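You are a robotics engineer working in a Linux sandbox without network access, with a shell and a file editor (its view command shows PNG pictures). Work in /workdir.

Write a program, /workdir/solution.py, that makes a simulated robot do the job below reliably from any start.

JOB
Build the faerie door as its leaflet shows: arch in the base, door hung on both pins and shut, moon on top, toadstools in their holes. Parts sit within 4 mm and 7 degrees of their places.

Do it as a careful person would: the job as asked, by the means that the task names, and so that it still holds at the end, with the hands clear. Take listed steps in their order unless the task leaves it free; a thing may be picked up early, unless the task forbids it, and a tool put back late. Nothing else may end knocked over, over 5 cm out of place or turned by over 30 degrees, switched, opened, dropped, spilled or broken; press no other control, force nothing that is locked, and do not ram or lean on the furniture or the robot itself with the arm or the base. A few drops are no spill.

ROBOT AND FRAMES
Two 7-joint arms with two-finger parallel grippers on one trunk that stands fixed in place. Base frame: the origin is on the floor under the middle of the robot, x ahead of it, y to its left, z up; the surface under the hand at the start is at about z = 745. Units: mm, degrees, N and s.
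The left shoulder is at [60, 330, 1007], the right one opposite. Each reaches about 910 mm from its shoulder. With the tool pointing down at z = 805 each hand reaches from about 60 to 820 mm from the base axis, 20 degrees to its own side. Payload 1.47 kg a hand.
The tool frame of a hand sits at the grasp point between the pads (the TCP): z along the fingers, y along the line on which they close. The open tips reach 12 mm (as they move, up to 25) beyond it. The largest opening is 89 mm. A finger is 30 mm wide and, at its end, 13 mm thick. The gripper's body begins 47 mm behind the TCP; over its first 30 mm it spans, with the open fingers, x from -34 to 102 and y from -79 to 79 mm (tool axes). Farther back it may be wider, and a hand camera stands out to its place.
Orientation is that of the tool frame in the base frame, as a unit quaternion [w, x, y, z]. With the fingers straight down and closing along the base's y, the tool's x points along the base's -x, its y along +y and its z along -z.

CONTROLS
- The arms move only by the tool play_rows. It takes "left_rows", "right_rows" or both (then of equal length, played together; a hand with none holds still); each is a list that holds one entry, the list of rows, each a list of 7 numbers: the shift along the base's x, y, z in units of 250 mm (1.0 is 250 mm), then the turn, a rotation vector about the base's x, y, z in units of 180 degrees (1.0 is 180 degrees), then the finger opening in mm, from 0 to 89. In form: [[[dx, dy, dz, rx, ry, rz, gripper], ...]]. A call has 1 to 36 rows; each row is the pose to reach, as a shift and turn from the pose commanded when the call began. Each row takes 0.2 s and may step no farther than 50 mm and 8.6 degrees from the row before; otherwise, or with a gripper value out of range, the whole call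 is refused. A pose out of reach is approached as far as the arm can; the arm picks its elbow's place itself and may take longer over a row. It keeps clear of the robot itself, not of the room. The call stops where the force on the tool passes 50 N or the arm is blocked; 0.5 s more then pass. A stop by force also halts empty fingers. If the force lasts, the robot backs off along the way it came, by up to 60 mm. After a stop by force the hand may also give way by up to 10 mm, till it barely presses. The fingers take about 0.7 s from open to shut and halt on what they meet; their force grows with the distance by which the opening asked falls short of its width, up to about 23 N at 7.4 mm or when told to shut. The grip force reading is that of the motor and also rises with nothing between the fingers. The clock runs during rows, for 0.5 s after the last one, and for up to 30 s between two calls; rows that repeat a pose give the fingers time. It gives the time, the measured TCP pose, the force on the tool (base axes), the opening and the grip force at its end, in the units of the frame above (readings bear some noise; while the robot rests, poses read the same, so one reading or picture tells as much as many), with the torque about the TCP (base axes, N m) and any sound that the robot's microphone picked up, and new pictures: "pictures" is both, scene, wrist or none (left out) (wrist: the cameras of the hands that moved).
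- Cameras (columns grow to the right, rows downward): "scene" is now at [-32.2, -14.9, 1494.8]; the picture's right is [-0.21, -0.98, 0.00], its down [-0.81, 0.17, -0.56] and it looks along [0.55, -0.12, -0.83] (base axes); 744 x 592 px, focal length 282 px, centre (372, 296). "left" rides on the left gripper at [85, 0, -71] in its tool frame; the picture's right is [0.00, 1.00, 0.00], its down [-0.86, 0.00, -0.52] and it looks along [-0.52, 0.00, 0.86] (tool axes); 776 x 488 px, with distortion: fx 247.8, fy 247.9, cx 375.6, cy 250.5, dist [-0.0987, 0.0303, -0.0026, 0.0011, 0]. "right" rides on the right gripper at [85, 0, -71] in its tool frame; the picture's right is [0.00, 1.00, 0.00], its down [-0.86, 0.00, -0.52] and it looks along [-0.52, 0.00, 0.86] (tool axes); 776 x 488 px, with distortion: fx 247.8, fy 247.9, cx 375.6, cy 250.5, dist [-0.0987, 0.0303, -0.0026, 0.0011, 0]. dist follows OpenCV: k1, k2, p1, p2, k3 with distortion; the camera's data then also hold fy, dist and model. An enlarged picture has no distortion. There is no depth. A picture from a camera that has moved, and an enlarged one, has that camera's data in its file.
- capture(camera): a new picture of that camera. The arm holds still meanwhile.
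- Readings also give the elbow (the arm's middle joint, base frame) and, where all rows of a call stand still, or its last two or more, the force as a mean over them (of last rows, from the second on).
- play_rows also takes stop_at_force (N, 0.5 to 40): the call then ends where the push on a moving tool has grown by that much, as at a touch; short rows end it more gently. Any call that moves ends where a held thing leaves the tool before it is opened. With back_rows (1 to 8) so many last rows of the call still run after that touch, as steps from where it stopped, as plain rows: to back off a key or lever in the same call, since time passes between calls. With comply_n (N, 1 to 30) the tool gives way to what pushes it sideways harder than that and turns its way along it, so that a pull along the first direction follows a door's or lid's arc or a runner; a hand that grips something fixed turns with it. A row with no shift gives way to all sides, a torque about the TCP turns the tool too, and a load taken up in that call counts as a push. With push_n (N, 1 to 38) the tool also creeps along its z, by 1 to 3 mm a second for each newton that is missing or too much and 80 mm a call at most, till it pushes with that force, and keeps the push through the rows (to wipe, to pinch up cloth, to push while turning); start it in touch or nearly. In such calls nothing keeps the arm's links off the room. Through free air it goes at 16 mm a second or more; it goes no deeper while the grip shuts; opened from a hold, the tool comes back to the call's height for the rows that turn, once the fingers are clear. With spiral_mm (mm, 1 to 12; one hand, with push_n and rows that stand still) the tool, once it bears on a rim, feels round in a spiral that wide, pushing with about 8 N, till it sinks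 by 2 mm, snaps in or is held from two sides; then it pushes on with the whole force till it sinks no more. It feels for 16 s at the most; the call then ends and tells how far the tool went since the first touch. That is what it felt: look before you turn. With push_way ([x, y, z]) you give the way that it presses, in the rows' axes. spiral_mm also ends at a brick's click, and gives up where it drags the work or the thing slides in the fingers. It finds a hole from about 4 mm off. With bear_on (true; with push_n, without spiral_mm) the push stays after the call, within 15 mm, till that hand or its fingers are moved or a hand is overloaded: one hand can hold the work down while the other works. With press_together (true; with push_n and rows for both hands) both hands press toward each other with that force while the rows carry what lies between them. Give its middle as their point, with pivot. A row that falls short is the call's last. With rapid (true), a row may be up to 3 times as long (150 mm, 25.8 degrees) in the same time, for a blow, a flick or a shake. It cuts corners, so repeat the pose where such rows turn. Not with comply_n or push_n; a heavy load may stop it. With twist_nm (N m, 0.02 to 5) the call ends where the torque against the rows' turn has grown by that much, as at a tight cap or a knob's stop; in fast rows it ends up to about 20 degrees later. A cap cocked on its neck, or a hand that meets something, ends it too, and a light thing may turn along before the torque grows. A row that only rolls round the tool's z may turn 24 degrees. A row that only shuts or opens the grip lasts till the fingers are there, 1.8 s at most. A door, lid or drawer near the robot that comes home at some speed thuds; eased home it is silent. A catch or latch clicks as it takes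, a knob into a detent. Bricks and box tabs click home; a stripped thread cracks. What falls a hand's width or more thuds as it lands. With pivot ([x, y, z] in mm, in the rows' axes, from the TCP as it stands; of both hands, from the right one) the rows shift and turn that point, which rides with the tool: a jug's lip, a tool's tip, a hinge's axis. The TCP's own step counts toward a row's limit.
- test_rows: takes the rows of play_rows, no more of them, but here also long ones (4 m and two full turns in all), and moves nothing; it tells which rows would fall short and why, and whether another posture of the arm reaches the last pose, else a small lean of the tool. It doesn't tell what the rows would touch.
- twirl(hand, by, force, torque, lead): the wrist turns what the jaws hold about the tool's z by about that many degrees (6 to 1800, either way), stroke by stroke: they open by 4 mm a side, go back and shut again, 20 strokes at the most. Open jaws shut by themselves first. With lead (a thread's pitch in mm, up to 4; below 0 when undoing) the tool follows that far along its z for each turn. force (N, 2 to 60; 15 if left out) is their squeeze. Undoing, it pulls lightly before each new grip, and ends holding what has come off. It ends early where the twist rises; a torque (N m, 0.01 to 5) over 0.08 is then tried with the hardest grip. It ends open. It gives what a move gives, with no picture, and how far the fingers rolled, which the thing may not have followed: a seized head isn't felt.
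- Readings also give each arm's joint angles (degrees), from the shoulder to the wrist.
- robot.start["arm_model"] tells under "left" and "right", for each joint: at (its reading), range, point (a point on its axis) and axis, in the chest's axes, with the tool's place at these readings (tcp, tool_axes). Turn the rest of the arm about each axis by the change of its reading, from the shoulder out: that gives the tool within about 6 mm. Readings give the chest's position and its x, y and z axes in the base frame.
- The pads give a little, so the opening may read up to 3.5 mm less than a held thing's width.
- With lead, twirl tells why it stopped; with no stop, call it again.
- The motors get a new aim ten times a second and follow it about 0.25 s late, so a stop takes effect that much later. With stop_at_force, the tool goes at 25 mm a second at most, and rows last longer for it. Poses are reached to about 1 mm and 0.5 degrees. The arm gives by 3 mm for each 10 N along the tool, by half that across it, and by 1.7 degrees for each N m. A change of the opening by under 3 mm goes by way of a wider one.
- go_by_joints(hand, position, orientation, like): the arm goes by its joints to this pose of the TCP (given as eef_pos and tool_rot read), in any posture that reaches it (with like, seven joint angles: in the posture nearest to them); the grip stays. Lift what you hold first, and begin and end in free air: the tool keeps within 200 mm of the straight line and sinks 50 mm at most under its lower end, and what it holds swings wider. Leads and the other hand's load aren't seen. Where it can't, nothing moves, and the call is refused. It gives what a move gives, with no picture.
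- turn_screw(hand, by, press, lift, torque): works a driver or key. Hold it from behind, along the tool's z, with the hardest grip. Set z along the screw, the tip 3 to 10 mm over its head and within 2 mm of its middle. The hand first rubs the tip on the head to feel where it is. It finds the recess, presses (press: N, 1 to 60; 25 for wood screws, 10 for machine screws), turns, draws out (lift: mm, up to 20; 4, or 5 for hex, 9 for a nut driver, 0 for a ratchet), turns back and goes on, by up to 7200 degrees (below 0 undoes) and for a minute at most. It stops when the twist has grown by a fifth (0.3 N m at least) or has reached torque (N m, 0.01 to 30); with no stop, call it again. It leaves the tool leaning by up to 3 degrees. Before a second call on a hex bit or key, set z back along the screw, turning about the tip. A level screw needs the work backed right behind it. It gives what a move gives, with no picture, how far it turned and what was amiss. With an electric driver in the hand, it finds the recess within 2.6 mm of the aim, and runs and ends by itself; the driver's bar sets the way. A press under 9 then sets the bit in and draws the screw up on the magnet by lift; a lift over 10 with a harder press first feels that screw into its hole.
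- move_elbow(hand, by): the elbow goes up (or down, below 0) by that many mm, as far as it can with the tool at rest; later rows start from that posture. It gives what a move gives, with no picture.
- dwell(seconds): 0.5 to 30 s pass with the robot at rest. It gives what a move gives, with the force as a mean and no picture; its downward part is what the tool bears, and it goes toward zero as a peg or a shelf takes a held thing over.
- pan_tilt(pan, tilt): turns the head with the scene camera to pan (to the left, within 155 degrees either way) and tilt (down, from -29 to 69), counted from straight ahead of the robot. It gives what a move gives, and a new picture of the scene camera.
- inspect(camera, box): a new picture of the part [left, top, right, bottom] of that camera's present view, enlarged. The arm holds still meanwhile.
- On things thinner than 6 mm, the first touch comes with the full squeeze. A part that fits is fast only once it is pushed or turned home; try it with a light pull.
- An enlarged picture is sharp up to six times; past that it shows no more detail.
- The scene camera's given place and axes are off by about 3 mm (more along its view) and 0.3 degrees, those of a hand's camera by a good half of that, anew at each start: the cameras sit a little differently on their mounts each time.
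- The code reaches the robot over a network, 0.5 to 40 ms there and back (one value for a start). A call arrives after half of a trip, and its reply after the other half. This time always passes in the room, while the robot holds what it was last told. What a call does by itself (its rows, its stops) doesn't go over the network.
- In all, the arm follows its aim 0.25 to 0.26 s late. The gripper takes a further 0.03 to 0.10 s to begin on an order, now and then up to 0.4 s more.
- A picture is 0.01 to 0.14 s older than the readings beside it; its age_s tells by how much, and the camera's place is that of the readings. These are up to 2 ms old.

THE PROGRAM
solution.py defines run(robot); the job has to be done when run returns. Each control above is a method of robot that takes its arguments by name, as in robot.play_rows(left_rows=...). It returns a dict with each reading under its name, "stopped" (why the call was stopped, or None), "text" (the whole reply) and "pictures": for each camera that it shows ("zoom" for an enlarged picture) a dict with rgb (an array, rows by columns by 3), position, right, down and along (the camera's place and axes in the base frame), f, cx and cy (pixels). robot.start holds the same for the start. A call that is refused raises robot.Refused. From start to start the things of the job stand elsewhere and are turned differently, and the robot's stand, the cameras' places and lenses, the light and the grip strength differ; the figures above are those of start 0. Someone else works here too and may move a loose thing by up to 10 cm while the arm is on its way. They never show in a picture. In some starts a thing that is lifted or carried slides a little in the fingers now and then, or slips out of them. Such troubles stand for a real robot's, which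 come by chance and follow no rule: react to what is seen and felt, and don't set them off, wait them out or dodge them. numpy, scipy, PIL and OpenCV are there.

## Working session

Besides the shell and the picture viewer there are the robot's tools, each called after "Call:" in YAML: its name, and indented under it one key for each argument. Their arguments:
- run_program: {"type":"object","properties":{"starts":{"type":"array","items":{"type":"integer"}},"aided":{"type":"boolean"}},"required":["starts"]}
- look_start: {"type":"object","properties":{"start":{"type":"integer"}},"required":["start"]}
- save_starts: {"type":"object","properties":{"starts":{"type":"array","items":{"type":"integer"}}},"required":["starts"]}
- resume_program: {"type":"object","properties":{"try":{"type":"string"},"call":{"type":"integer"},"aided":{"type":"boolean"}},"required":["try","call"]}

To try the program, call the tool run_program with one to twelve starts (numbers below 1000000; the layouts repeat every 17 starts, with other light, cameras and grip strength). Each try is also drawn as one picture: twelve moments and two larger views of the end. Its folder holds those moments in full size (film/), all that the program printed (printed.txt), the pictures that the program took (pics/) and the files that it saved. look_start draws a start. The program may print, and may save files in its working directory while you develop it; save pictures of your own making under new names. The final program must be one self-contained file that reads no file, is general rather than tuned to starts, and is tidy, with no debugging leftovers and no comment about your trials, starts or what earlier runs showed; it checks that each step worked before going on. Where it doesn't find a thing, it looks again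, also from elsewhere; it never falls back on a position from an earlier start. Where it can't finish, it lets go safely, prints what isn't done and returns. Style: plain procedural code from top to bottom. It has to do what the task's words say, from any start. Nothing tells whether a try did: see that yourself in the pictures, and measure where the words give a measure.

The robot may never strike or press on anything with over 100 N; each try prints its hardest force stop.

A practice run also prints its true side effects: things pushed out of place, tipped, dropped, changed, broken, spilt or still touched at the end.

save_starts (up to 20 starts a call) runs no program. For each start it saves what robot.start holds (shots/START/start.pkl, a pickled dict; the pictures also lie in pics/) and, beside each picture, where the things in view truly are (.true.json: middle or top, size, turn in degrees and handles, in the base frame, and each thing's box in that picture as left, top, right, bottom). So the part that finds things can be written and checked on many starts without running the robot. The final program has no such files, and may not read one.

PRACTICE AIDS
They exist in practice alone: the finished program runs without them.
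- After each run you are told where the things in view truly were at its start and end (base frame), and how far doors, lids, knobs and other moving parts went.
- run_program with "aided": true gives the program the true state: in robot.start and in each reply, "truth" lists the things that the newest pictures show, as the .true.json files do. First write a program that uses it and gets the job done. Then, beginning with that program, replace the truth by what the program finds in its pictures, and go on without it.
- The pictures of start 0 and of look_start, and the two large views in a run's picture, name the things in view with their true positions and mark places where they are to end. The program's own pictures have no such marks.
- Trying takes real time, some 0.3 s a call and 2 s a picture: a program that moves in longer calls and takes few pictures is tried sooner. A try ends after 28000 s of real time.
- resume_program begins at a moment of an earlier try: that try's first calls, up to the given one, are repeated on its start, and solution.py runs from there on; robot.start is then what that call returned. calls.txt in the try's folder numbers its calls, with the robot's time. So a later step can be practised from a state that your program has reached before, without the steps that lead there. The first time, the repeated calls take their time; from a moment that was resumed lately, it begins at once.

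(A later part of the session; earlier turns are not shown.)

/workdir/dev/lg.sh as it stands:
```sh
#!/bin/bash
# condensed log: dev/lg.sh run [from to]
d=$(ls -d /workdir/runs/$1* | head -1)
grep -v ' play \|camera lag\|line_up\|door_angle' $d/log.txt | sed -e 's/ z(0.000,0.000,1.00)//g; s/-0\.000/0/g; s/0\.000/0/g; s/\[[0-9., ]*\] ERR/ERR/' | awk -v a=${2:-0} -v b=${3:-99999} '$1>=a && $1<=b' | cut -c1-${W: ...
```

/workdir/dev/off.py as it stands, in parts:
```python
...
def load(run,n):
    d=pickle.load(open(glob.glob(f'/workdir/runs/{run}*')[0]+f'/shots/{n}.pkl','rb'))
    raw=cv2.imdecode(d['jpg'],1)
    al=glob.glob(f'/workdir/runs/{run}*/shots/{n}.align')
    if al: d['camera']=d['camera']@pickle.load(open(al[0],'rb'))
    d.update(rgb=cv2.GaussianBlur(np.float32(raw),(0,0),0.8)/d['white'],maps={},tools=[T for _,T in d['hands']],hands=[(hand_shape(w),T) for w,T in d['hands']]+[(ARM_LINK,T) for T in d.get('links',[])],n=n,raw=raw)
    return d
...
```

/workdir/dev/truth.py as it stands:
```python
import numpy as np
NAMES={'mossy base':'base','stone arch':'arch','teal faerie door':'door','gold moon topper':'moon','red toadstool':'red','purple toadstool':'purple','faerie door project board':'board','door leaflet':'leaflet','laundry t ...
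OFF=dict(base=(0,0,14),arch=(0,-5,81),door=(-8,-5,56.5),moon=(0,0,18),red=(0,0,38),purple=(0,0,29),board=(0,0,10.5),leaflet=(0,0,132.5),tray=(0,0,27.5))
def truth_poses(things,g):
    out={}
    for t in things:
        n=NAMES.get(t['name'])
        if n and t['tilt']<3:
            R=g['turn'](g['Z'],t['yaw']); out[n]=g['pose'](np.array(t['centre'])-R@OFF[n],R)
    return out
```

```bash
cd /workdir && sed -i 's#d=$(ls -d /workdir/runs/$1\* | head -1)#d=/workdir/runs/$1#' dev/lg.sh && sed -i "s#glob.glob(f'/workdir/runs/{run}\*')\[0\]#f'/workdir/runs/{run}'#g; s#/workdir/runs/{run}\*/shots#/workdir/runs/{run}/shots#" dev/off.py && W=200 dev/lg.sh 016_start1 130 275
```

```text
135  554s     measure board [#46,#47,#48] <425.4,-19.6,744.7 yaw-90.5 z(0,0,1.00)> sure 0.31 moved ERR[-0.6  0.4  0.2] tilt0.0/0 yaw-0.5
139  561s     measure base [#46,#47,#48] <436.4,-92.6,753.7 yaw-80.8> sure 0.66 moved ERR[-0.6 -0.6 -0.3] tilt0.0/0 yaw0.2
139  561s     align base [ 0.1  0.6 -0.3] [0.03, -0.02, -0.06] 0.69
139  561s     search_flat leaflet -> [<726.4,261.0,744.7 yaw-84.6 z(0,0,1.00)>,0.43] (0.2s)
139  562s     measure door [#46,#47,#48,#49] <453.9,-88.3,784.2 yaw-81.6 z(0.013,-0.026,1.00)> sure 0.44 moved ERR[-0.5  0.5 -1. ] tilt1.6/1 yaw0.4
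139  562s     measure door [#46,#47,#48,#49] <453.8,-88.4,783.6 yaw98.9 z(0.012,-0.026,1.00)> sure 0.45 moved ERR[ 11.7 -14.   -2.2] tilt1.7/1 yaw-179.1
139  562s     measure red [#46,#47,#48,#49] <328.1,129.2,751.9 yaw88.9 z(-0.014,0,1.00)> sure 0.69 moved ERR[ 0.6  0.1 -2.1] tilt0.8/0 yaw-100.1
139  563s     measure purple [#46,#47,#48,#49] <434.6,-264.1,744.2 yaw-28.8 z(0.001,-0.023,1.00)> sure 0.60 moved ERR[ 0.6  1.2 -0.8] tilt1.3/0 yaw105.2
139  566s     search moon -> [<256.0,-64.2,751.0 yaw-53.1 z(-0.799,-0.600,-0.03)>,0.41] (3.9s)
139  567s     measure arch [#46,#47,#48,#49] <467.7,-87.5,767.1 yaw-80.5 z(0.001,0.002,1.00)> sure 0.63 moved ERR[0.6 0.6 0.1] tilt0.1/0 yaw0.5
139  567s     measure arch [#46,#47,#48,#49] <467.7,-87.6,767.0 yaw99.6 z(0.001,0.003,1.00)> sure 0.60 moved ERR[13.   2.7 -0.1] tilt0.2/0 yaw-179.4
144  588s    measure moon [#50,#51] <256.2,-63.9,752.5 yaw-52.9 z(-0.796,-0.601,-0.07)> sure 0.63 moved ERR[-0.2  0.2 -0.8] tilt94.0/93 yaw-179.9
144  588s   locate -> [#50,#51]
144  588s    plan_move moon -> None (0.1s)
144  588s    plan_move moon -> None (0.1s)
144  590s    plan_move moon -> [left,grasp(2, -70, 180)c34<0.0,23.9,33.4 yaw-90.0 z(0,-0.940,-0.34)>,goal(arch<0.0,0.0,153.0 yaw180.0>)] (1.1s)
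144  590s   next_move moon -> [moon,left,grasp(2, -70, 180)c34<0.0,23.9,33.4 yaw-90.0 z(0,-0.940,-0.34)>,goal(arch<0.0,0.0,153.0 yaw180.0>)] (1.3s)
144  590s   take left moon grasp(2, -70, 180)c34<0.0,23.9,33.4 yaw-90.0 z(0,-0.940,-0.34)> 
149  609s    measure moon [#52] <256.5,-64.5,752.5 yaw-53.0 z(-0.797,-0.600,-0.07)> sure 0.77 moved ERR[ 0.2 -0.3 -0.8] tilt94.0/93 yaw-180.0
154  621s   put left goal(arch<0.0,0.0,153.0 yaw180.0>) 
157  646s    measure arch [#53] <468.2,-87.2,767.1 yaw-80.7 z(0.001,0.001,1.00)> sure 0.57 moved ERR[1.  0.9 0.1] tilt0.1/0 yaw0.3
157  646s    measure arch [#53] <468.2,-87.2,767.1 yaw-80.7 z(0.001,0.001,1.00)> sure 0.57 moved ERR[1.  0.9 0.1] tilt0.1/0 yaw0.3
160  651s     hold moon #54 [0.0, 0.78] shift [ 2.1 -0.7  1.5] turn [-0.2  5.4  0.2] ERR[0.4 0.7 0.5] tilt5.5/6 yaw179.1
166  662s     hold moon #57 [0.0, 0.79] shift [-0.3 -0.1  0.2] turn [-0.1 -0.   0.2] ERR[0.2 0.5 0.3] tilt0.2/2 yaw178.9
168  666s    lower left goal(arch<0.0,0.0,153.0 yaw180.0>) 
172  676s     hold moon #60 [0.0, 0.76] shift [-0.3  0.1  0.3] turn [-0.  -0.   0.1] ERR[0.3 0.6 0.3] tilt0.3/2 yaw179.4
172  676s    lower -> True
172  676s    let_go left 
174  680s   locate moon 
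178  699s    measure moon [#63,#64] <467.1,-87.5,919.6 yaw100.3 z(-0.001,0.006,1.00)> sure 0.67 moved ERR[ 0.1 -0.4 -0.4] tilt0.4/0 yaw-179.7
178  699s   locate -> [#63,#64]
178  699s   measure arch [#63,#64] <468.1,-87.8,767.0 yaw-80.8 z(-0.005,0.001,1.00)> sure 0.78 moved ERR[0.5 0.3 0. ] tilt0.3/0 yaw0.2
178  699s  fit_part -> True
178  699s  fit_part red 
178  699s   locate red 
182  714s    measure red [#65,#66] <327.4,129.3,752.6 yaw88.9 z(-0.002,0.003,1.00)> sure 0.75 moved ERR[ 0.3  0.4 -1.4] tilt0.2/0 yaw-100.1
182  714s   locate -> [#65,#66]
182  717s    plan_move red -> [right,grasp(0, 0, 180)c0<0.0,0.0,69.3 yaw-90.0 z(0,0,-1.00)>,goal(base<68.0,-26.0,13.0 yaw-160.0>)] (3.7s)
182  717s   next_move red -> [red,right,grasp(0, 0, 180)c0<0.0,0.0,69.3 yaw-90.0 z(0,0,-1.00)>,goal(base<68.0,-26.0,13.0 yaw-160.0>)] (3.7s)
182  717s   take right red grasp(0, 0, 180)c0<0.0,0.0,69.3 yaw-90.0 z(0,0,-1.00)> 
187  735s    measure red [#67] <327.4,129.2,752.6 yaw118.9 z(-0.002,0.003,1.00)> sure 0.67 moved ERR[ 0.4  0.3 -1.4] tilt0.2/0 yaw-70.1
193  748s   put right goal(base<68.0,-26.0,13.0 yaw-160.0>) 
195  763s    measure base [#68] <435.9,-92.7,753.6 yaw-80.6 z(0,0,1.00)> sure 0.82 moved ERR[-1.1 -0.7 -0.4] tilt0.0/0 yaw0.4
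195  763s    measure base [#68] <435.9,-92.7,753.6 yaw-80.6 z(0,0,1.00)> sure 0.82 moved ERR[-1.1 -0.7 -0.4] tilt0.0/0 yaw0.4
198  769s     hold red #69 [0.72, 0.78] shift [-0.9 -1.3 -0.4] turn [ 1.4 -0.4 -0. ] ERR[ 0.3  0.4 -1.1] tilt1.6/1 yaw-70.8
201  775s    lower right goal(base<68.0,-26.0,13.0 yaw-160.0>) 
205  790s     hold red #72 [0.71, 0.79] shift [-0.2 -1.4 -0.3] turn [ 1.1 -0.2 -0. ] ERR[-0.8  0.8 -0.9] tilt1.2/1 yaw-70.8
205  790s    lower -> True
205  790s    let_go right 
207  797s   locate red 
211  810s    measure red [#75,#76] <421.1,-163.2,765.6 yaw119.2 z(0,-0.009,1.00)> sure 0.89 moved ERR[ 0.1  0.4 -1.4] tilt0.5/0 yaw-70.8
211  810s   locate -> [#75,#76]
211  810s   measure base [#75,#76] <436.1,-92.6,753.7 yaw-80.7> sure 0.82 moved ERR[-0.9 -0.6 -0.3] tilt0.0/0 yaw0.3
211  810s  fit_part -> True
211  810s  fit_part purple 
211  810s   locate purple 
215  824s    measure purple [#77,#78] <434.6,-265.9,744.0 yaw-28.8 z(0,0.003,1.00)> sure 0.70 moved ERR[ 0.6  0.2 -1. ] tilt0.1/0 yaw105.2
215  824s   locate -> [#77,#78]
219  838s    search_flat tray -> [<427.1,-482.4,744.7 yaw-89.8 z(0,0,1.00)>,0.39] (0.3s)
219  842s    plan_move purple -> [right,grasp(0, 0, 0)c0<0.0,0.0,56.0 yaw90.0 z(0,0,-1.00)>,goal(base<-73.9,-28.0,13.0 yaw140.0>)] (3.6s)
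219  842s   next_move purple -> [purple,right,grasp(0, 0, 0)c0<0.0,0.0,56.0 yaw90.0 z(0,0,-1.00)>,goal(base<-73.9,-28.0,13.0 yaw140.0>)] (17.9s)
219  842s   take right purple grasp(0, 0, 0)c0<0.0,0.0,56.0 yaw90.0 z(0,0,-1.00)> 
221  857s    measure purple [#81] <434.1,-265.9,744.0 yaw61.2 z(0,0.002,1.00)> sure 0.64 moved ERR[ 0.1  0.2 -1. ] tilt0.1/0 yaw-164.8
228  873s   put right goal(base<-73.9,-28.0,13.0 yaw140.0>) 
228  875s    route <433.8,-265.6,825.2 yaw151.4 z(-0.001,-0.004,-1.00)> <397.0,-24.4,859.8 yaw149.3 z(0,0,-1.00)> 30 2.1s
229  907s    HEARD heard: thud
229  907s    !! put the purple left the fingers
229  907s   recover 
230  913s   locate purple 
230  913s    survey 
236  940s     measure board [#82,#83,#84] <426.6,-19.6,744.7 yaw-90.2 z(0,0,1.00)> sure 0.34 moved ERR[0.6 0.4 0.2] tilt0.0/0 yaw-0.2
240  949s     measure base [#82,#83,#84] <436.5,-92.6,753.7 yaw-80.5> sure 0.66 moved ERR[-0.5 -0.6 -0.3] tilt0.0/0 yaw0.5
240  949s     align base [ 0.2  0.1 -0.7] [-0.01, -0.03, -0.15] 0.67
240  949s     search_flat leaflet -> [<725.4,261.7,744.7 yaw-84.3 z(0,0,1.00)>,0.42] (0.4s)
240  950s     measure door [#82,#83,#84,#85] <454.6,-88.4,783.9 yaw-81.8 z(0.004,-0.024,1.00)> sure 0.49 moved ERR[-0.3  0.4 -1.4] tilt1.4/1 yaw0.2
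240  950s     measure door [#82,#83,#84,#85] <454.8,-88.9,783.3 yaw98.3 z(0.001,-0.017,1.00)> sure 0.52 moved ERR[ 12.  -14.1  -2.3] tilt1.0/1 yaw-179.7
240  950s     measure red [#82,#83,#84,#85] <420.5,-162.1,765.5 yaw119.2 z(0.018,-0.028,1.00)> sure 0.60 moved ERR[ 0.2  0.8 -1.5] tilt1.9/0 yaw-70.8
240  954s     search purple -> [<331.9,-274.2,749.6 yaw82.3 z(-0.958,0.166,0.24)>,0.50] (3.8s)
240  954s     measure moon [#82,#83,#84,#85] <466.3,-86.2,920.7 yaw99.7 z(0.062,-0.018,1.00)> sure 0.57 moved ERR[0.5 0.4 0.7] tilt3.7/0 yaw179.7
240  955s     measure arch [#82,#83,#84,#85] <467.6,-87.4,767.5 yaw-80.6 z(0.002,0.003,1.00)> sure 0.63 moved ERR[0.5 0.9 0.5] tilt0.2/0 yaw0.4
240  955s     measure arch [#82,#83,#84,#85] <467.9,-87.7,767.4 yaw99.6 z(-0.001,0.008,1.00)> sure 0.63 moved ERR[13.1  2.9  0.4] tilt0.5/0 yaw-179.4
245  980s    measure purple [#86,#87] <330.8,-271.8,749.5 yaw84.4 z(-0.954,0.131,0.27)> sure 0.72 moved ERR[ 0.1  0.  -0.7] tilt74.4/74 yaw-127.6
245  980s   locate -> [#86,#87]
245  981s    plan_move purple -> None (0.9s)
245  981s    plan_move purple -> None (0.8s)
245  987s     route <283.4,-268.7,800.9 yaw167.1 z(0.117,0.229,-0.97)> <405.3,-14.3,856.5 yaw-130.5 z(-0.611,-0.714,-0.34)> 53 2.0s
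245  987s    plan_move purple -> [left,grasp(0, 70, 0)c2<0.0,-13.1,52.8 yaw90.0 z(0,0.940,-0.34)>,goal(base<-73.9,-28.0,13.0 yaw-140.0>)] (5.1s)
245  987s   next_move purple -> [purple,left,grasp(0, 70, 0)c2<0.0,-13.1,52.8 yaw90.0 z(0,0.940,-0.34)>,goal(base<-73.9,-28.0,13.0 yaw-140.0>)] (6.8s)
245  987s   take left purple grasp(0, 70, 0)c2<0.0,-13.1,52.8 yaw90.0 z(0,0.940,-0.34)> 
248 1004s    route <440.0,110.1,1084.7 yaw-145.6 z(0.003,-0.001,-1.00)> <277.7,-279.8,822.5 yaw167.1 z(0.117,0.229,-0.97)> None 0.4s
248 1004s    !! take there is no clear path to the purple
248 1004s   recover 
248 1004s   locate purple 
254 1026s    measure purple [#88,#89] <330.8,-271.7,749.3 yaw78.0 z(-0.954,0.132,0.27)> sure 0.71 moved ERR[ 0.1  0.1 -1. ] tilt74.5/74 yaw-134.0
254 1026s   locate -> [#88,#89]
254 1027s    plan_move purple -> None (1.1s)
254 1028s    plan_move purple -> None (1.3s)
254 1035s     route <283.3,-268.5,800.6 yaw167.0 z(0.119,0.229,-0.97)> <405.3,-14.3,856.5 yaw-130.5 z(-0.611,-0.714,-0.34)> 53 2.0s
254 1035s    plan_move purple -> [left,grasp(0, 70, 0)c2<0.0,-13.1,52.8 yaw90.0 z(0,0.940,-0.34)>,goal(base<-73.9,-28.0,13.0 yaw-140.0>)] (6.9s)
254 1035s   next_move purple -> [purple,left,grasp(0, 70, 0)c2<0.0,-13.1,52.8 yaw90.0 z(0,0.940,-0.34)>,goal(base<-73.9,-28.0,13.0 yaw-140.0>)] (9.3s)
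254 1035s   take left purple grasp(0, 70, 0)c2<0.0,-13.1,52.8 yaw90.0 z(0,0.940,-0.34)> 
257 1059s    route <440.1,110.4,1084.7 yaw-145.6 z(-0.003,0.001,-1.00)> <277.5,-279.6,822.2 yaw167.0 z(0.119,0.229,-0.97)> None 0.4s
257 1059s    !! take there is no clear path to the purple
257 1059s   recover 
257 1059s   locate purple 
263 1085s    measure purple [#90,#91] <330.7,-271.6,749.4 yaw78.0 z(-0.954,0.132,0.27)> sure 0.69 moved ERR[ 0.1  0.2 -0.7] tilt74.3/74 yaw-134.0
263 1085s   locate -> [#90,#91]
263 1087s    plan_move purple -> None (1.3s)
263 1088s    plan_move purple -> None (1.6s)
263 1096s     route <283.4,-268.5,800.9 yaw167.0 z(0.116,0.229,-0.97)> <405.3,-14.3,856.5 yaw-130.5 z(-0.611,-0.714,-0.34)> 53 2.1s
263 1096s    plan_move purple -> [left,grasp(0, 70, 0)c2<0.0,-13.1,52.8 yaw90.0 z(0,0.940,-0.34)>,goal(base<-73.9,-28.0,13.0 yaw-140.0>)] (7.4s)
263 1096s   next_move purple -> [purple,left,grasp(0, 70, 0)c2<0.0,-13.1,52.8 yaw90.0 z(0,0.940,-0.34)>,goal(base<-73.9,-28.0,13.0 yaw-140.0>)] (10.4s)
263 1096s   take left purple grasp(0, 70, 0)c2<0.0,-13.1,52.8 yaw90.0 z(0,0.940,-0.34)> 
266 1123s    route <440.4,109.6,1085.2 yaw-145.7 z(0.002,-0.001,-1.00)> <277.7,-279.5,822.5 yaw167.0 z(0.116,0.229,-0.97)> None 0.4s
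266 1123s    !! take there is no clear path to the purple
266 1123s   recover 
266 1123s   locate purple 
272 1150s    measure purple [#92,#93] <330.7,-271.8,749.2 yaw77.8 z(-0.952,0.134,0.27)> sure 0.69 moved ERR[ 0.1  0.1 -0.8] tilt74.1/74 yaw-134.2
272 1150s   locate -> [#92,#93]
272 1151s    plan_move purple -> None (1.3s)
272 1152s    plan_move purple -> None (1.1s)
272 1159s     route <283.4,-268.6,800.9 yaw166.9 z(0.113,0.230,-0.97)> <405.3,-14.3,856.5 yaw-130.5 z(-0.611,-0.714,-0.34)> 53 1.8s
272 1159s    plan_move purple -> [left,grasp(0, 70, 0)c2<0.0,-13.1,52.8 yaw90.0 z(0,0.940,-0.34)>,goal(base<-73.9,-28.0,13.0 yaw-140.0>)] (7.0s)
272 1159s   next_move purple -> [purple,left,grasp(0, 70, 0)c2<0.0,-13.1,52.8 yaw90.0 z(0,0.940,-0.34)>,goal(base<-73.9,-28.0,13.0 yaw-140.0>)] (9.4s)
272 1159s   take left purple grasp(0, 70, 0)c2<0.0,-13.1,52.8 yaw90.0 z(0,0.940,-0.34)> 
275 1185s    route <439.8,109.6,1084.2 yaw-146.0 z(-0.001,0.004,-1.00)> <277.9,-279.7,822.5 yaw166.9 z(0.113,0.230,-0.97)> None 0.4s
275 1185s    !! take there is no clear path to the purple
275 1185s   recover 
275 1185s   locate purple 
```

View /workdir/runs/016_start1/film.png

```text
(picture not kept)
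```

```bash
cd /workdir && grep -n "fit_part\|!!\|HEARD" runs/016_start5/log.txt | cut -c1-120; W=210 dev/lg.sh 016_start5 170 300 | grep -v "measure base.*\[#[0-9]*\] " | head -90
```

```text
36: 41  197s  fit_part arch 
80: 77  326s  fit_part -> True
81: 77  326s  fit_part door 
136:114  473s  fit_part -> True
137:114  473s  fit_part moon 
199:164  665s  fit_part -> True
200:164  665s  fit_part red 
284:248  910s    !! put the red does not go in
343:298 1098s  fit_part -> True
344:298 1098s  fit_part purple 
386:331 1216s  fit_part -> True
399:337 1251s  fit_part door 
422:349 1313s  fit_part -> True
170  693s    measure red [#60] <260.4,58.0,744.5 yaw137.6 z(0.001,0.001,1.00)> sure 0.76 moved ERR[-0.6  0.1 -0.5] tilt0.1/0 yaw-145.4
175  703s   put right goal(base<68.0,-26.0,13.0 yaw180.0>) 
180  724s     hold red #62 [0.73, 0.67] shift [ 0.3  0.3 -1.3] turn [-0.4  0.4 -0. ] ERR[-0.8 -0.6  1.2] tilt0.8/1 yaw-145.3
183  731s    lower right goal(base<68.0,-26.0,13.0 yaw180.0>) 
187  745s     hold red #65 [0.72, 0.68] shift [ 3.7 -0.1  0.1] turn [ 0.1  2.9 -0. ] ERR[0.2 1.2 0.5] tilt3.0/0 yaw-145.9
187  745s    lower -> False
192  759s     hold red #69 [0.72, 0.67] shift [-3.9  0.1 -0.1] turn [-0.3 -3.1 -0. ] ERR[-1.   0.1  0.9] tilt3.2/3 yaw-145.3
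197  770s     hold red #72 [0.73, 0.67] shift [ 0.2  0.  -0.2] turn [-0.  -0.2 -0. ] ERR[-0.2  0.1  1.3] tilt0.3/0 yaw-146.0
200  775s    lower right goal(base<68.0,-26.0,13.0 yaw180.0>) 
204  788s     hold red #75 [0.72, 0.67] shift [ 3.  -0.   0.5] turn [ 0.2  2.8 -0. ] ERR[0.9 0.8 0.3] tilt2.9/0 yaw-146.1
204  788s    lower -> False
209  802s     hold red #79 [0.72, 0.68] shift [-3.1  0.1 -0.6] turn [-0.2 -2.7 -0. ] ERR[-0.4 -0.3  1.6] tilt2.7/3 yaw-145.1
213  809s     hold red #82 [0.72, 0.67] shift [ 0.1 -0.   0.2] turn [ 0.1  0.2 -0. ] ERR[-0.8 -0.3  0.5] tilt0.3/0 yaw-145.1
216  815s    lower right goal(base<68.0,-26.0,13.0 yaw180.0>) 
220  830s     hold red #85 [0.72, 0.68] shift [ 3.1 -0.   0.4] turn [ 0.1  2.7 -0. ] ERR[0.  1.2 0.3] tilt2.6/0 yaw-145.1
220  830s    lower -> False
225  845s     hold red #89 [0.72, 0.68] shift [-2.9  0.  -0.4] turn [-0.1 -2.4 -0. ] ERR[-1.  -0.   1.2] tilt2.2/2 yaw-145.0
228  852s    lower right goal(base<68.0,-26.0,13.0 yaw180.0>) 
232  866s     hold red #92 [0.73, 0.68] shift [ 3.  -0.   0.4] turn [ 0.1  2.6 -0. ] ERR[0.3 1.2 0.2] tilt2.4/0 yaw-145.1
232  866s    lower -> False
237  881s     hold red #96 [0.72, 0.68] shift [-2.9  0.  -0.5] turn [-0.2 -2.6 -0.1] ERR[-0.6 -0.1  0.8] tilt2.4/2 yaw-145.1
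241  889s     hold red #99 [0.72, 0.68] shift [-0.3  0.   0.1] turn [-0.  -0.1 -0.1] ERR[-1.   0.3  0.4] tilt0.3/0 yaw-145.5
243  894s    lower right goal(base<68.0,-26.0,13.0 yaw180.0>) 
247  904s     hold red #102 [0.72, 0.68] shift [ 3.6 -0.1  0.3] turn [ 0.2  3.  -0. ] ERR[0.7 0.6 0.3] tilt3.0/0 yaw-145.4
247  904s    lower -> False
248  910s    !! put the red does not go in
248  910s   recover 
248  910s    put_down right 
248  910s     put right goal(board<100.0,-95.2,9.0 yaw-60.0>) 
251  930s      measure board [#105] <424.1,-46.7,745.1 yaw-90.3 z(0,0,1.00)> sure 0.66 moved ERR[0.1 0.3 0.6] tilt0.0/0 yaw-0.3
251  930s      measure board [#105] <424.1,-46.7,745.1 yaw-90.3 z(0,0,1.00)> sure 0.66 moved ERR[0.1 0.3 0.6] tilt0.0/0 yaw-0.3
254  935s       hold red #106 [0.64, 0.62] shift [-3.   0.1 -0. ] turn [-0.2 -2.9  0. ] ERR[-0.8 -0.1  0.4] tilt2.8/3 yaw-145.1
259  944s       hold red #109 [0.52, 0.6] shift [ 0.2 -0.1 -0.1] turn [-0.  -0.2  0. ] ERR[-0.7 -0.5  1.1] tilt0.3/1 yaw-145.4
261  949s      lower right goal(board<100.0,-95.2,9.0 yaw-60.0>) 
265  959s       hold red #112 [0.65, 0.58] shift [1.1 0.3 0.5] turn [-0.3  1.3 -0. ] ERR[-0.1  0.2  0.1] tilt1.5/0 yaw-145.4
265  959s      lower -> True
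265  959s      let_go right 
268  968s   locate red 
272  982s    measure red [#115,#116] <329.1,-146.1,753.6 yaw-150.4 z(0.001,0,1.00)> sure 0.84 moved ERR[ 0.2 -0.1 -0.4] tilt0.1/0 yaw-145.4
272  982s   locate -> [#115,#116]
272  987s    plan_move red -> [right,grasp(0, -10, 180)c0<0.0,1.1,69.2 yaw-90.0 z(0,-0.174,-0.98)>,goal(base<68.0,-26.0,13.0 yaw-100.0>)] (4.5s)
272  987s   next_move red -> [red,right,grasp(0, -10, 180)c0<0.0,1.1,69.2 yaw-90.0 z(0,-0.174,-0.98)>,goal(base<68.0,-26.0,13.0 yaw-100.0>)] (4.5s)
272  987s   take right red grasp(0, -10, 180)c0<0.0,1.1,69.2 yaw-90.0 z(0,-0.174,-0.98)> 
274 1000s    measure red [#117] <329.3,-146.5,753.6 yaw-135.4 z(0.001,0,1.00)> sure 0.82 moved ERR[ 0.3 -0.5 -0.4] tilt0.1/0 yaw-130.4
280 1017s   put right goal(base<68.0,-26.0,13.0 yaw-100.0>) 
285 1043s     hold red #119 [0.74, 0.68] shift [ 1.4 -0.3  0. ] turn [ 0.1  1.4 -0.2] ERR[-0.4 -0.4 -0.6] tilt1.4/0 yaw-130.2
287 1049s    lower right goal(base<68.0,-26.0,13.0 yaw-100.0>) 
291 1065s     hold red #122 [0.71, 0.68] shift [ 1.5 -0.9 -0.2] turn [0.7 0.9 0.1] ERR[-0.5 -0.3  0.3] tilt1.3/1 yaw-130.3
291 1065s    lower -> True
291 1065s    let_go right 
293 1073s   locate red 
298 1098s    measure red [#125,#126] <539.8,-265.8,766.8 yaw-144.3 z(-0.003,-0.009,1.00)> sure 0.80 moved ERR[-0.3  0.8 -0.2] tilt0.6/0 yaw-130.3
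298 1098s   locate -> [#125,#126]
298 1098s   measure base [#125,#126] <508.8,-199.9,754.3 yaw-44.4> sure 0.77 moved ERR[-0.2 -0.9  0.3] tilt0.0/0 yaw-0.4
298 1098s  fit_part -> True
298 1098s  fit_part purple 
298 1098s   locate purple 
```

```bash
cd /workdir && awk '$1>=175 && $1<=206' runs/016_start5/log.txt | cut -c1-230; awk '$1>=285 && $1<=292' runs/016_start5/log.txt | cut -c1-230;  W=210 dev/lg.sh 016_start5 331 360
```

```text
175  703s    play r 9 <260.7,58.7,838.8 yaw47.5 z(-0.005,-0.004,-1.00)> e [ 1.2 -0.1 -0.1] 0.0 F [-0.3 -0.1 -0.4] w 47.6 q [ 42   6  20 134  -3  41  17]   
175  703s   put right goal(base<68.0,-26.0,13.0 yaw180.0 z(0.000,0.000,1.00)>) 
176  715s    play r 31 <539.7,-265.1,873.4 yaw45.9 z(-0.000,-0.000,-1.00)> e [-0.2 -0.1 -0.2] 0.3 F [-0.9  0.6 -0.1] w 47.6 q [ 20   9 -13 122   3  48 -40]   
177  717s    measure base [#61] <508.1,-200.3,754.2 yaw-44.2 z(0.000,0.000,1.00)> sure 0.80 moved [0.9 0.1] ERR[-0.9 -1.3  0.2] tilt0.0/0 yaw-0.2
177  717s    measure base [#61] <508.1,-200.3,754.2 yaw-44.2 z(0.000,0.000,1.00)> sure 0.80 moved [0.9 0.1] ERR[-0.9 -1.3  0.2] tilt0.0/0 yaw-0.2
177  717s    line_up right goal(base<68.0,-26.0,13.0 yaw180.0 z(0.000,0.000,1.00)>) 
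180  724s     hold red #62 [0.73, 0.67] shift [ 0.3  0.3 -1.3] turn [-0.4  0.4 -0. ] [0.59, 0.59, 0.46] ERR[-0.8 -0.6  1.2] tilt0.8/1 yaw-145.3
181  728s     play r 5 <539.4,-265.9,854.1 yaw45.8 z(-0.010,0.001,-1.00)> e [-0.7 -0.6  0.6] 0.5 F [ 0.3 -0.4  0.4] w 47.6 q [ 20  12 -12 122   4  47 -41] 5  
182  729s     play r 1 <539.4,-265.9,854.1 yaw45.8 z(-0.010,0.001,-1.00)> e [ 0.3 -0.7  0.5] 0.3 F [-0.3 -0.5 -0.7] w 47.6 q [ 20  12 -13 122   4  47 -41] 5  
183  731s     play r 1 <539.4,-265.9,854.1 yaw45.8 z(-0.010,0.001,-1.00)> e [ 0.2  1.1 -0.8] 0.5 F [-0.5  0.7  0.1] w 47.6 q [ 20  12 -13 122   3  46 -40] 5  
183  731s    lower right goal(base<68.0,-26.0,13.0 yaw180.0 z(0.000,0.000,1.00)>) 
184  737s     play r 14 <539.4,-265.9,832.6 yaw45.8 z(-0.010,0.001,-1.00)> e [-0.8  0.2  3.1] 0.4 F [ 0.6  0.  -0.1] w 47.6 q [ 20  14 -12 124   4  44 -41] 3 ose now lies on the row's line, as far along as the tool got 
187  745s     hold red #65 [0.72, 0.68] shift [ 3.7 -0.1  0.1] turn [ 0.1  2.9 -0. ] [0.6, 0.4, 0.21] ERR[0.2 1.2 0.5] tilt3.0/0 yaw-145.9
187  745s    lower -> False
188  752s    play r 11 <539.3,-266.1,864.3 yaw45.8 z(-0.045,-0.037,-1.00)> e [ 0.8 -0.4  0.5] 0.4 F [-0.2 -0.7  0.5] w 47.6 q [ 20  12 -12 119   1  52 -39]   
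189  754s    measure base [#68] <508.1,-200.6,754.2 yaw-44.2 z(0.000,0.000,1.00)> sure 0.81 moved [0.3 0. ] ERR[-0.9 -1.6  0.2] tilt0.0/0 yaw-0.2
189  754s    measure base [#68] <508.1,-200.6,754.2 yaw-44.2 z(0.000,0.000,1.00)> sure 0.81 moved [0.3 0. ] ERR[-0.9 -1.6  0.2] tilt0.0/0 yaw-0.2
189  754s    line_up right goal(base<68.0,-26.0,13.0 yaw180.0 z(0.000,0.000,1.00)>) 
192  759s     hold red #69 [0.72, 0.67] shift [-3.9  0.1 -0.1] turn [-0.3 -3.1 -0. ] [0.63, 0.64] ERR[-1.   0.1  0.9] tilt3.2/3 yaw-145.3
193  762s     play r 2 <539.6,-266.4,864.1 yaw45.7 z(-0.011,0.005,-1.00)> e [-1.2 -0.4 -0.6] 0.3 F [ 0.1  0.  -0.6] w 47.6 q [ 19  10 -12 122   4  48 -41] 5  
194  763s     play r 1 <539.6,-266.4,864.1 yaw45.7 z(-0.011,0.005,-1.00)> e [ 0.   0.5 -0. ] 0.3 F [-0.5  0.7 -0.4] w 47.6 q [ 19  11 -12 122   4  48 -41] 5  
197  770s     hold red #72 [0.73, 0.67] shift [ 0.2  0.  -0.2] turn [-0.  -0.2 -0. ] [0.62, 0.65, 0.51] ERR[-0.2  0.1  1.3] tilt0.3/0 yaw-146.0
198  773s     play r 3 <539.3,-266.6,854.0 yaw45.7 z(-0.009,0.007,-1.00)> e [0.7 0.1 0.8] 0.5 F [ 0.9 -0.4 -1. ] w 47.6 q [ 19  12 -12 123   4  46 -41] 5  
199  774s     play r 1 <539.3,-266.6,854.0 yaw45.7 z(-0.009,0.007,-1.00)> e [-0.2  0.5 -0.7] 0.3 F [-1.3 -0.8 -0.9] w 47.6 q [ 19  12 -12 122   4  47 -41] 5  
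200  775s     play r 1 <539.3,-266.6,854.0 yaw45.7 z(-0.009,0.007,-1.00)> e [0.4 0.5 0.6] 0.3 F [-0.6 -0.1 -0.7] w 47.6 q [ 19  12 -12 122   4  47 -41] 5  
200  775s    lower right goal(base<68.0,-26.0,13.0 yaw180.0 z(0.000,0.000,1.00)>) 
201  782s     play r 15 <539.3,-266.6,832.5 yaw45.7 z(-0.009,0.007,-1.00)> e [ 0.3 -0.5  3.2] 0.2 F [-0.8  0.4  0. ] w 47.6 q [ 19  14 -12 124   5  44 -42] 3 ose now lies on the row's line, as far along as the tool got 
204  788s     hold red #75 [0.72, 0.67] shift [ 3.  -0.   0.5] turn [ 0.2  2.8 -0. ] [0.62, 0.46, 0.2] ERR[0.9 0.8 0.3] tilt2.9/0 yaw-146.1
204  788s    lower -> False
205  794s    play r 11 <539.4,-266.3,864.6 yaw45.7 z(-0.041,-0.030,-1.00)> e [-1.3 -0.8  0.7] 0.3 F [ 0.7 -0.3 -0.4] w 47.6 q [ 20  12 -12 120   1  51 -39]   
206  796s    measure base [#78] <508.1,-200.5,754.2 yaw-44.2 z(0.000,0.000,1.00)> sure 0.86 moved [0.1 0. ] ERR[-0.9 -1.5  0.2] tilt0.0/0 yaw-0.2
206  796s    measure base [#78] <508.1,-200.5,754.2 yaw-44.2 z(0.000,0.000,1.00)> sure 0.86 moved [0.1 0. ] ERR[-0.9 -1.5  0.2] tilt0.0/0 yaw-0.2
206  796s    line_up right goal(base<68.0,-26.0,13.0 yaw180.0 z(0.000,0.000,1.00)>) 
285 1043s     hold red #119 [0.74, 0.68] shift [ 1.4 -0.3  0. ] turn [ 0.1  1.4 -0.2] [0.66, 0.66] ERR[-0.4 -0.4 -0.6] tilt1.4/0 yaw-130.2
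286 1048s     play r 5 <540.3,-267.7,855.4 yaw125.6 z(-0.085,0.123,-0.99)> e [-0.1 -0.7 -0.4] 0.1 F [0.5 0.1 0. ] w 47.1 q [  19   14  -15  118   14   53 -130] 5  
287 1049s     play r 1 <540.3,-267.7,855.4 yaw125.6 z(-0.085,0.123,-0.99)> e [ 0.2  0.5 -0.2] 0.1 F [-0.6  0.1  0.7] w 47.1 q [  19   15  -15  118   14   53 -130] 5  
287 1049s    lower right goal(base<68.0,-26.0,13.0 yaw-100.0 z(0.000,0.000,1.00)>) 
288 1058s     play r 15 <540.3,-267.7,833.9 yaw125.6 z(-0.085,0.123,-0.99)> e [0.  0.1 2. ] 0.2 F [ 0.  -0.8  0.4] w 47.1 q [  19   16  -15  119   15   51 -131] 3 ose now lies on the row's line, as far along as the tool got 
291 1065s     hold red #122 [0.71, 0.68] shift [ 1.5 -0.9 -0.2] turn [0.7 0.9 0.1] [0.64, 0.12, 0.42, 0.64] ERR[-0.5 -0.3  0.3] tilt1.3/1 yaw-130.3
291 1065s    lower -> True
291 1065s    let_go right 
292 1071s     play r 6 <540.3,-267.6,835.9 yaw125.4 z(-0.089,0.124,-0.99)> e [0. 0. 0.] 0.0 F [ 0.3  0.2 -0.6] w 61.3 q [  19   16  -15  119   15   51 -131]   
331 1216s    measure purple [#137,#138] <435.9,-168.6,767.3 yaw75.6 z(0.004,-0.005,1.00)> sure 0.83 moved ERR[0.1 0.3 0.3] tilt0.4/0 yaw-112.4
331 1216s   locate -> [#137,#138]
331 1216s   measure base [#137,#138] <508.9,-199.8,754.3 yaw-44.2> sure 0.80 moved ERR[-0.1 -0.8  0.3] tilt0.0/0 yaw-0.2
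331 1216s  fit_part -> True
331 1216s  unfinished 
337 1250s   measure base [#139,#140,#141] <508.7,-199.8,754.2 yaw-44.6> sure 0.61 moved ERR[-0.3 -0.8  0.2] tilt0.0/0 yaw-0.6
337 1250s   measure arch [#139,#140,#141] <531.5,-177.3,768.1 yaw-44.2 z(0.004,0.002,1.00)> sure 0.71 moved ERR[0.4 0.3 1.1] tilt0.2/0 yaw-0.2
337 1250s   measure door [#139,#140,#141] <520.4,-186.9,785.9 yaw-47.2 z(0.020,-0.015,1.00)> sure 0.64 moved ERR[-0.6  0.8  0.6] tilt1.4/1 yaw0.8
337 1250s   measure moon [#139,#140,#141] <531.8,-176.5,920.7 yaw-44.5 z(0.006,0.002,1.00)> sure 0.59 moved ERR[-0.1  0.5  0.7] tilt0.4/0 yaw0.5
337 1251s   measure red [#139,#140,#141] <538.2,-265.4,766.3 yaw-144.3 z(0.023,-0.010,1.00)> sure 0.61 moved ERR[-0.9  1.2 -0.7] tilt1.5/0 yaw-130.3
337 1251s   measure purple [#139,#140,#141] <437.6,-167.3,767.4 yaw75.7 z(-0.035,-0.029,1.00)> sure 0.62 moved ERR[0.6 0.9 0.4] tilt2.6/0 yaw-112.3
337 1251s  unfinished -> [door]
337 1251s  fit_part door 
337 1251s   locate door 
341 1275s    measure door [#142,#143] <520.8,-187.2,784.9 yaw-47.7 z(0.020,-0.019,1.00)> sure 0.74 moved ERR[-0.2  0.2 -0.4] tilt1.6/1 yaw0.3
341 1275s    measure door [#142,#143] <520.8,-187.2,784.8 yaw132.3 z(0.020,-0.020,1.00)> sure 0.57 moved ERR[18.  -4.8 -1. ] tilt1.6/1 yaw-179.7
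341 1275s   locate -> [#142,#143]
341 1275s   measure arch [#142,#143] <532.0,-177.2,768.0 yaw-44.1 z(0.003,0,1.00)> sure 0.80 moved ERR[0.8 0.2 1. ] tilt0.2/0 yaw-0.1
341 1275s   shut_door 
345 1294s   locate door 
349 1312s    measure door [#144,#145] <523.0,-185.1,785.3 yaw-43.6 z(0.017,-0.014,1.00)> sure 0.71 moved ERR[-0.3  0.1  0. ] tilt1.2/1 yaw0.4
349 1313s    measure door [#144,#145] <523.0,-185.1,785.3 yaw136.2 z(0.016,-0.015,1.00)> sure 0.67 moved ERR[18.2 -3.8 -0.3] tilt1.3/1 yaw-179.8
349 1313s   locate -> [#144,#145]
349 1313s   measure arch [#144,#145] <532.0,-177.4,768.0 yaw-44.3 z(-0.001,0.001,1.00)> sure 0.80 moved ERR[0.5 0.2 1. ] tilt0.1/0 yaw-0.3
349 1313s  fit_part -> True
349 1313s  unfinished 
355 1345s   measure base [#146,#147,#148] <508.9,-200.0,754.2 yaw-44.6> sure 0.60 moved ERR[-0.1 -1.   0.2] tilt0.0/0 yaw-0.6
355 1345s   measure arch [#146,#147,#148] <531.7,-177.2,768.3 yaw-44.4 z(0.001,-0.001,1.00)> sure 0.71 moved ERR[0.3 0.3 1.3] tilt0.1/0 yaw-0.4
355 1345s   measure door [#146,#147,#148] <522.3,-185.3,785.9 yaw-43.8 z(0.022,-0.008,1.00)> sure 0.54 moved ERR[-0.6  0.2  0.6] tilt1.3/1 yaw0.2
355 1346s   measure moon [#146,#147,#148] <531.8,-176.5,920.9 yaw-44.7 z(0.006,0.003,1.00)> sure 0.58 moved ERR[-0.1  0.6  0.9] tilt0.4/0 yaw0.3
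355 1346s   measure red [#146,#147,#148] <538.8,-266.1,766.8 yaw-144.3 z(0.019,-0.003,1.00)> sure 0.62 moved ERR[-0.5  0.8 -0.2] tilt1.1/0 yaw-130.3
355 1346s   measure purple [#146,#147,#148] <436.0,-168.1,767.4 yaw75.6 z(0.004,-0.017,1.00)> sure 0.60 moved ERR[0.1 0.4 0.4] tilt1.0/0 yaw-112.4
355 1346s  unfinished -> []
357 1355s  END arch <0.3,32.3,14.0 yaw0.2 z(0.001,0,1.00)>
357 1355s  END door <-1.0,-12.4,17.7 yaw0.6 z(0.020,0.010,1.00)>
357 1355s  END moon <-0.6,0.5,152.6 yaw-0.3 z(0.001,0.006,1.00)>
357 1355s  END red <67.7,-26.1,12.6 yaw-99.7 z(0.016,0.011,1.00)>
357 1355s  END purple <-74.3,-28.4,13.2 yaw120.2 z(0.015,-0.009,1.00)>
```

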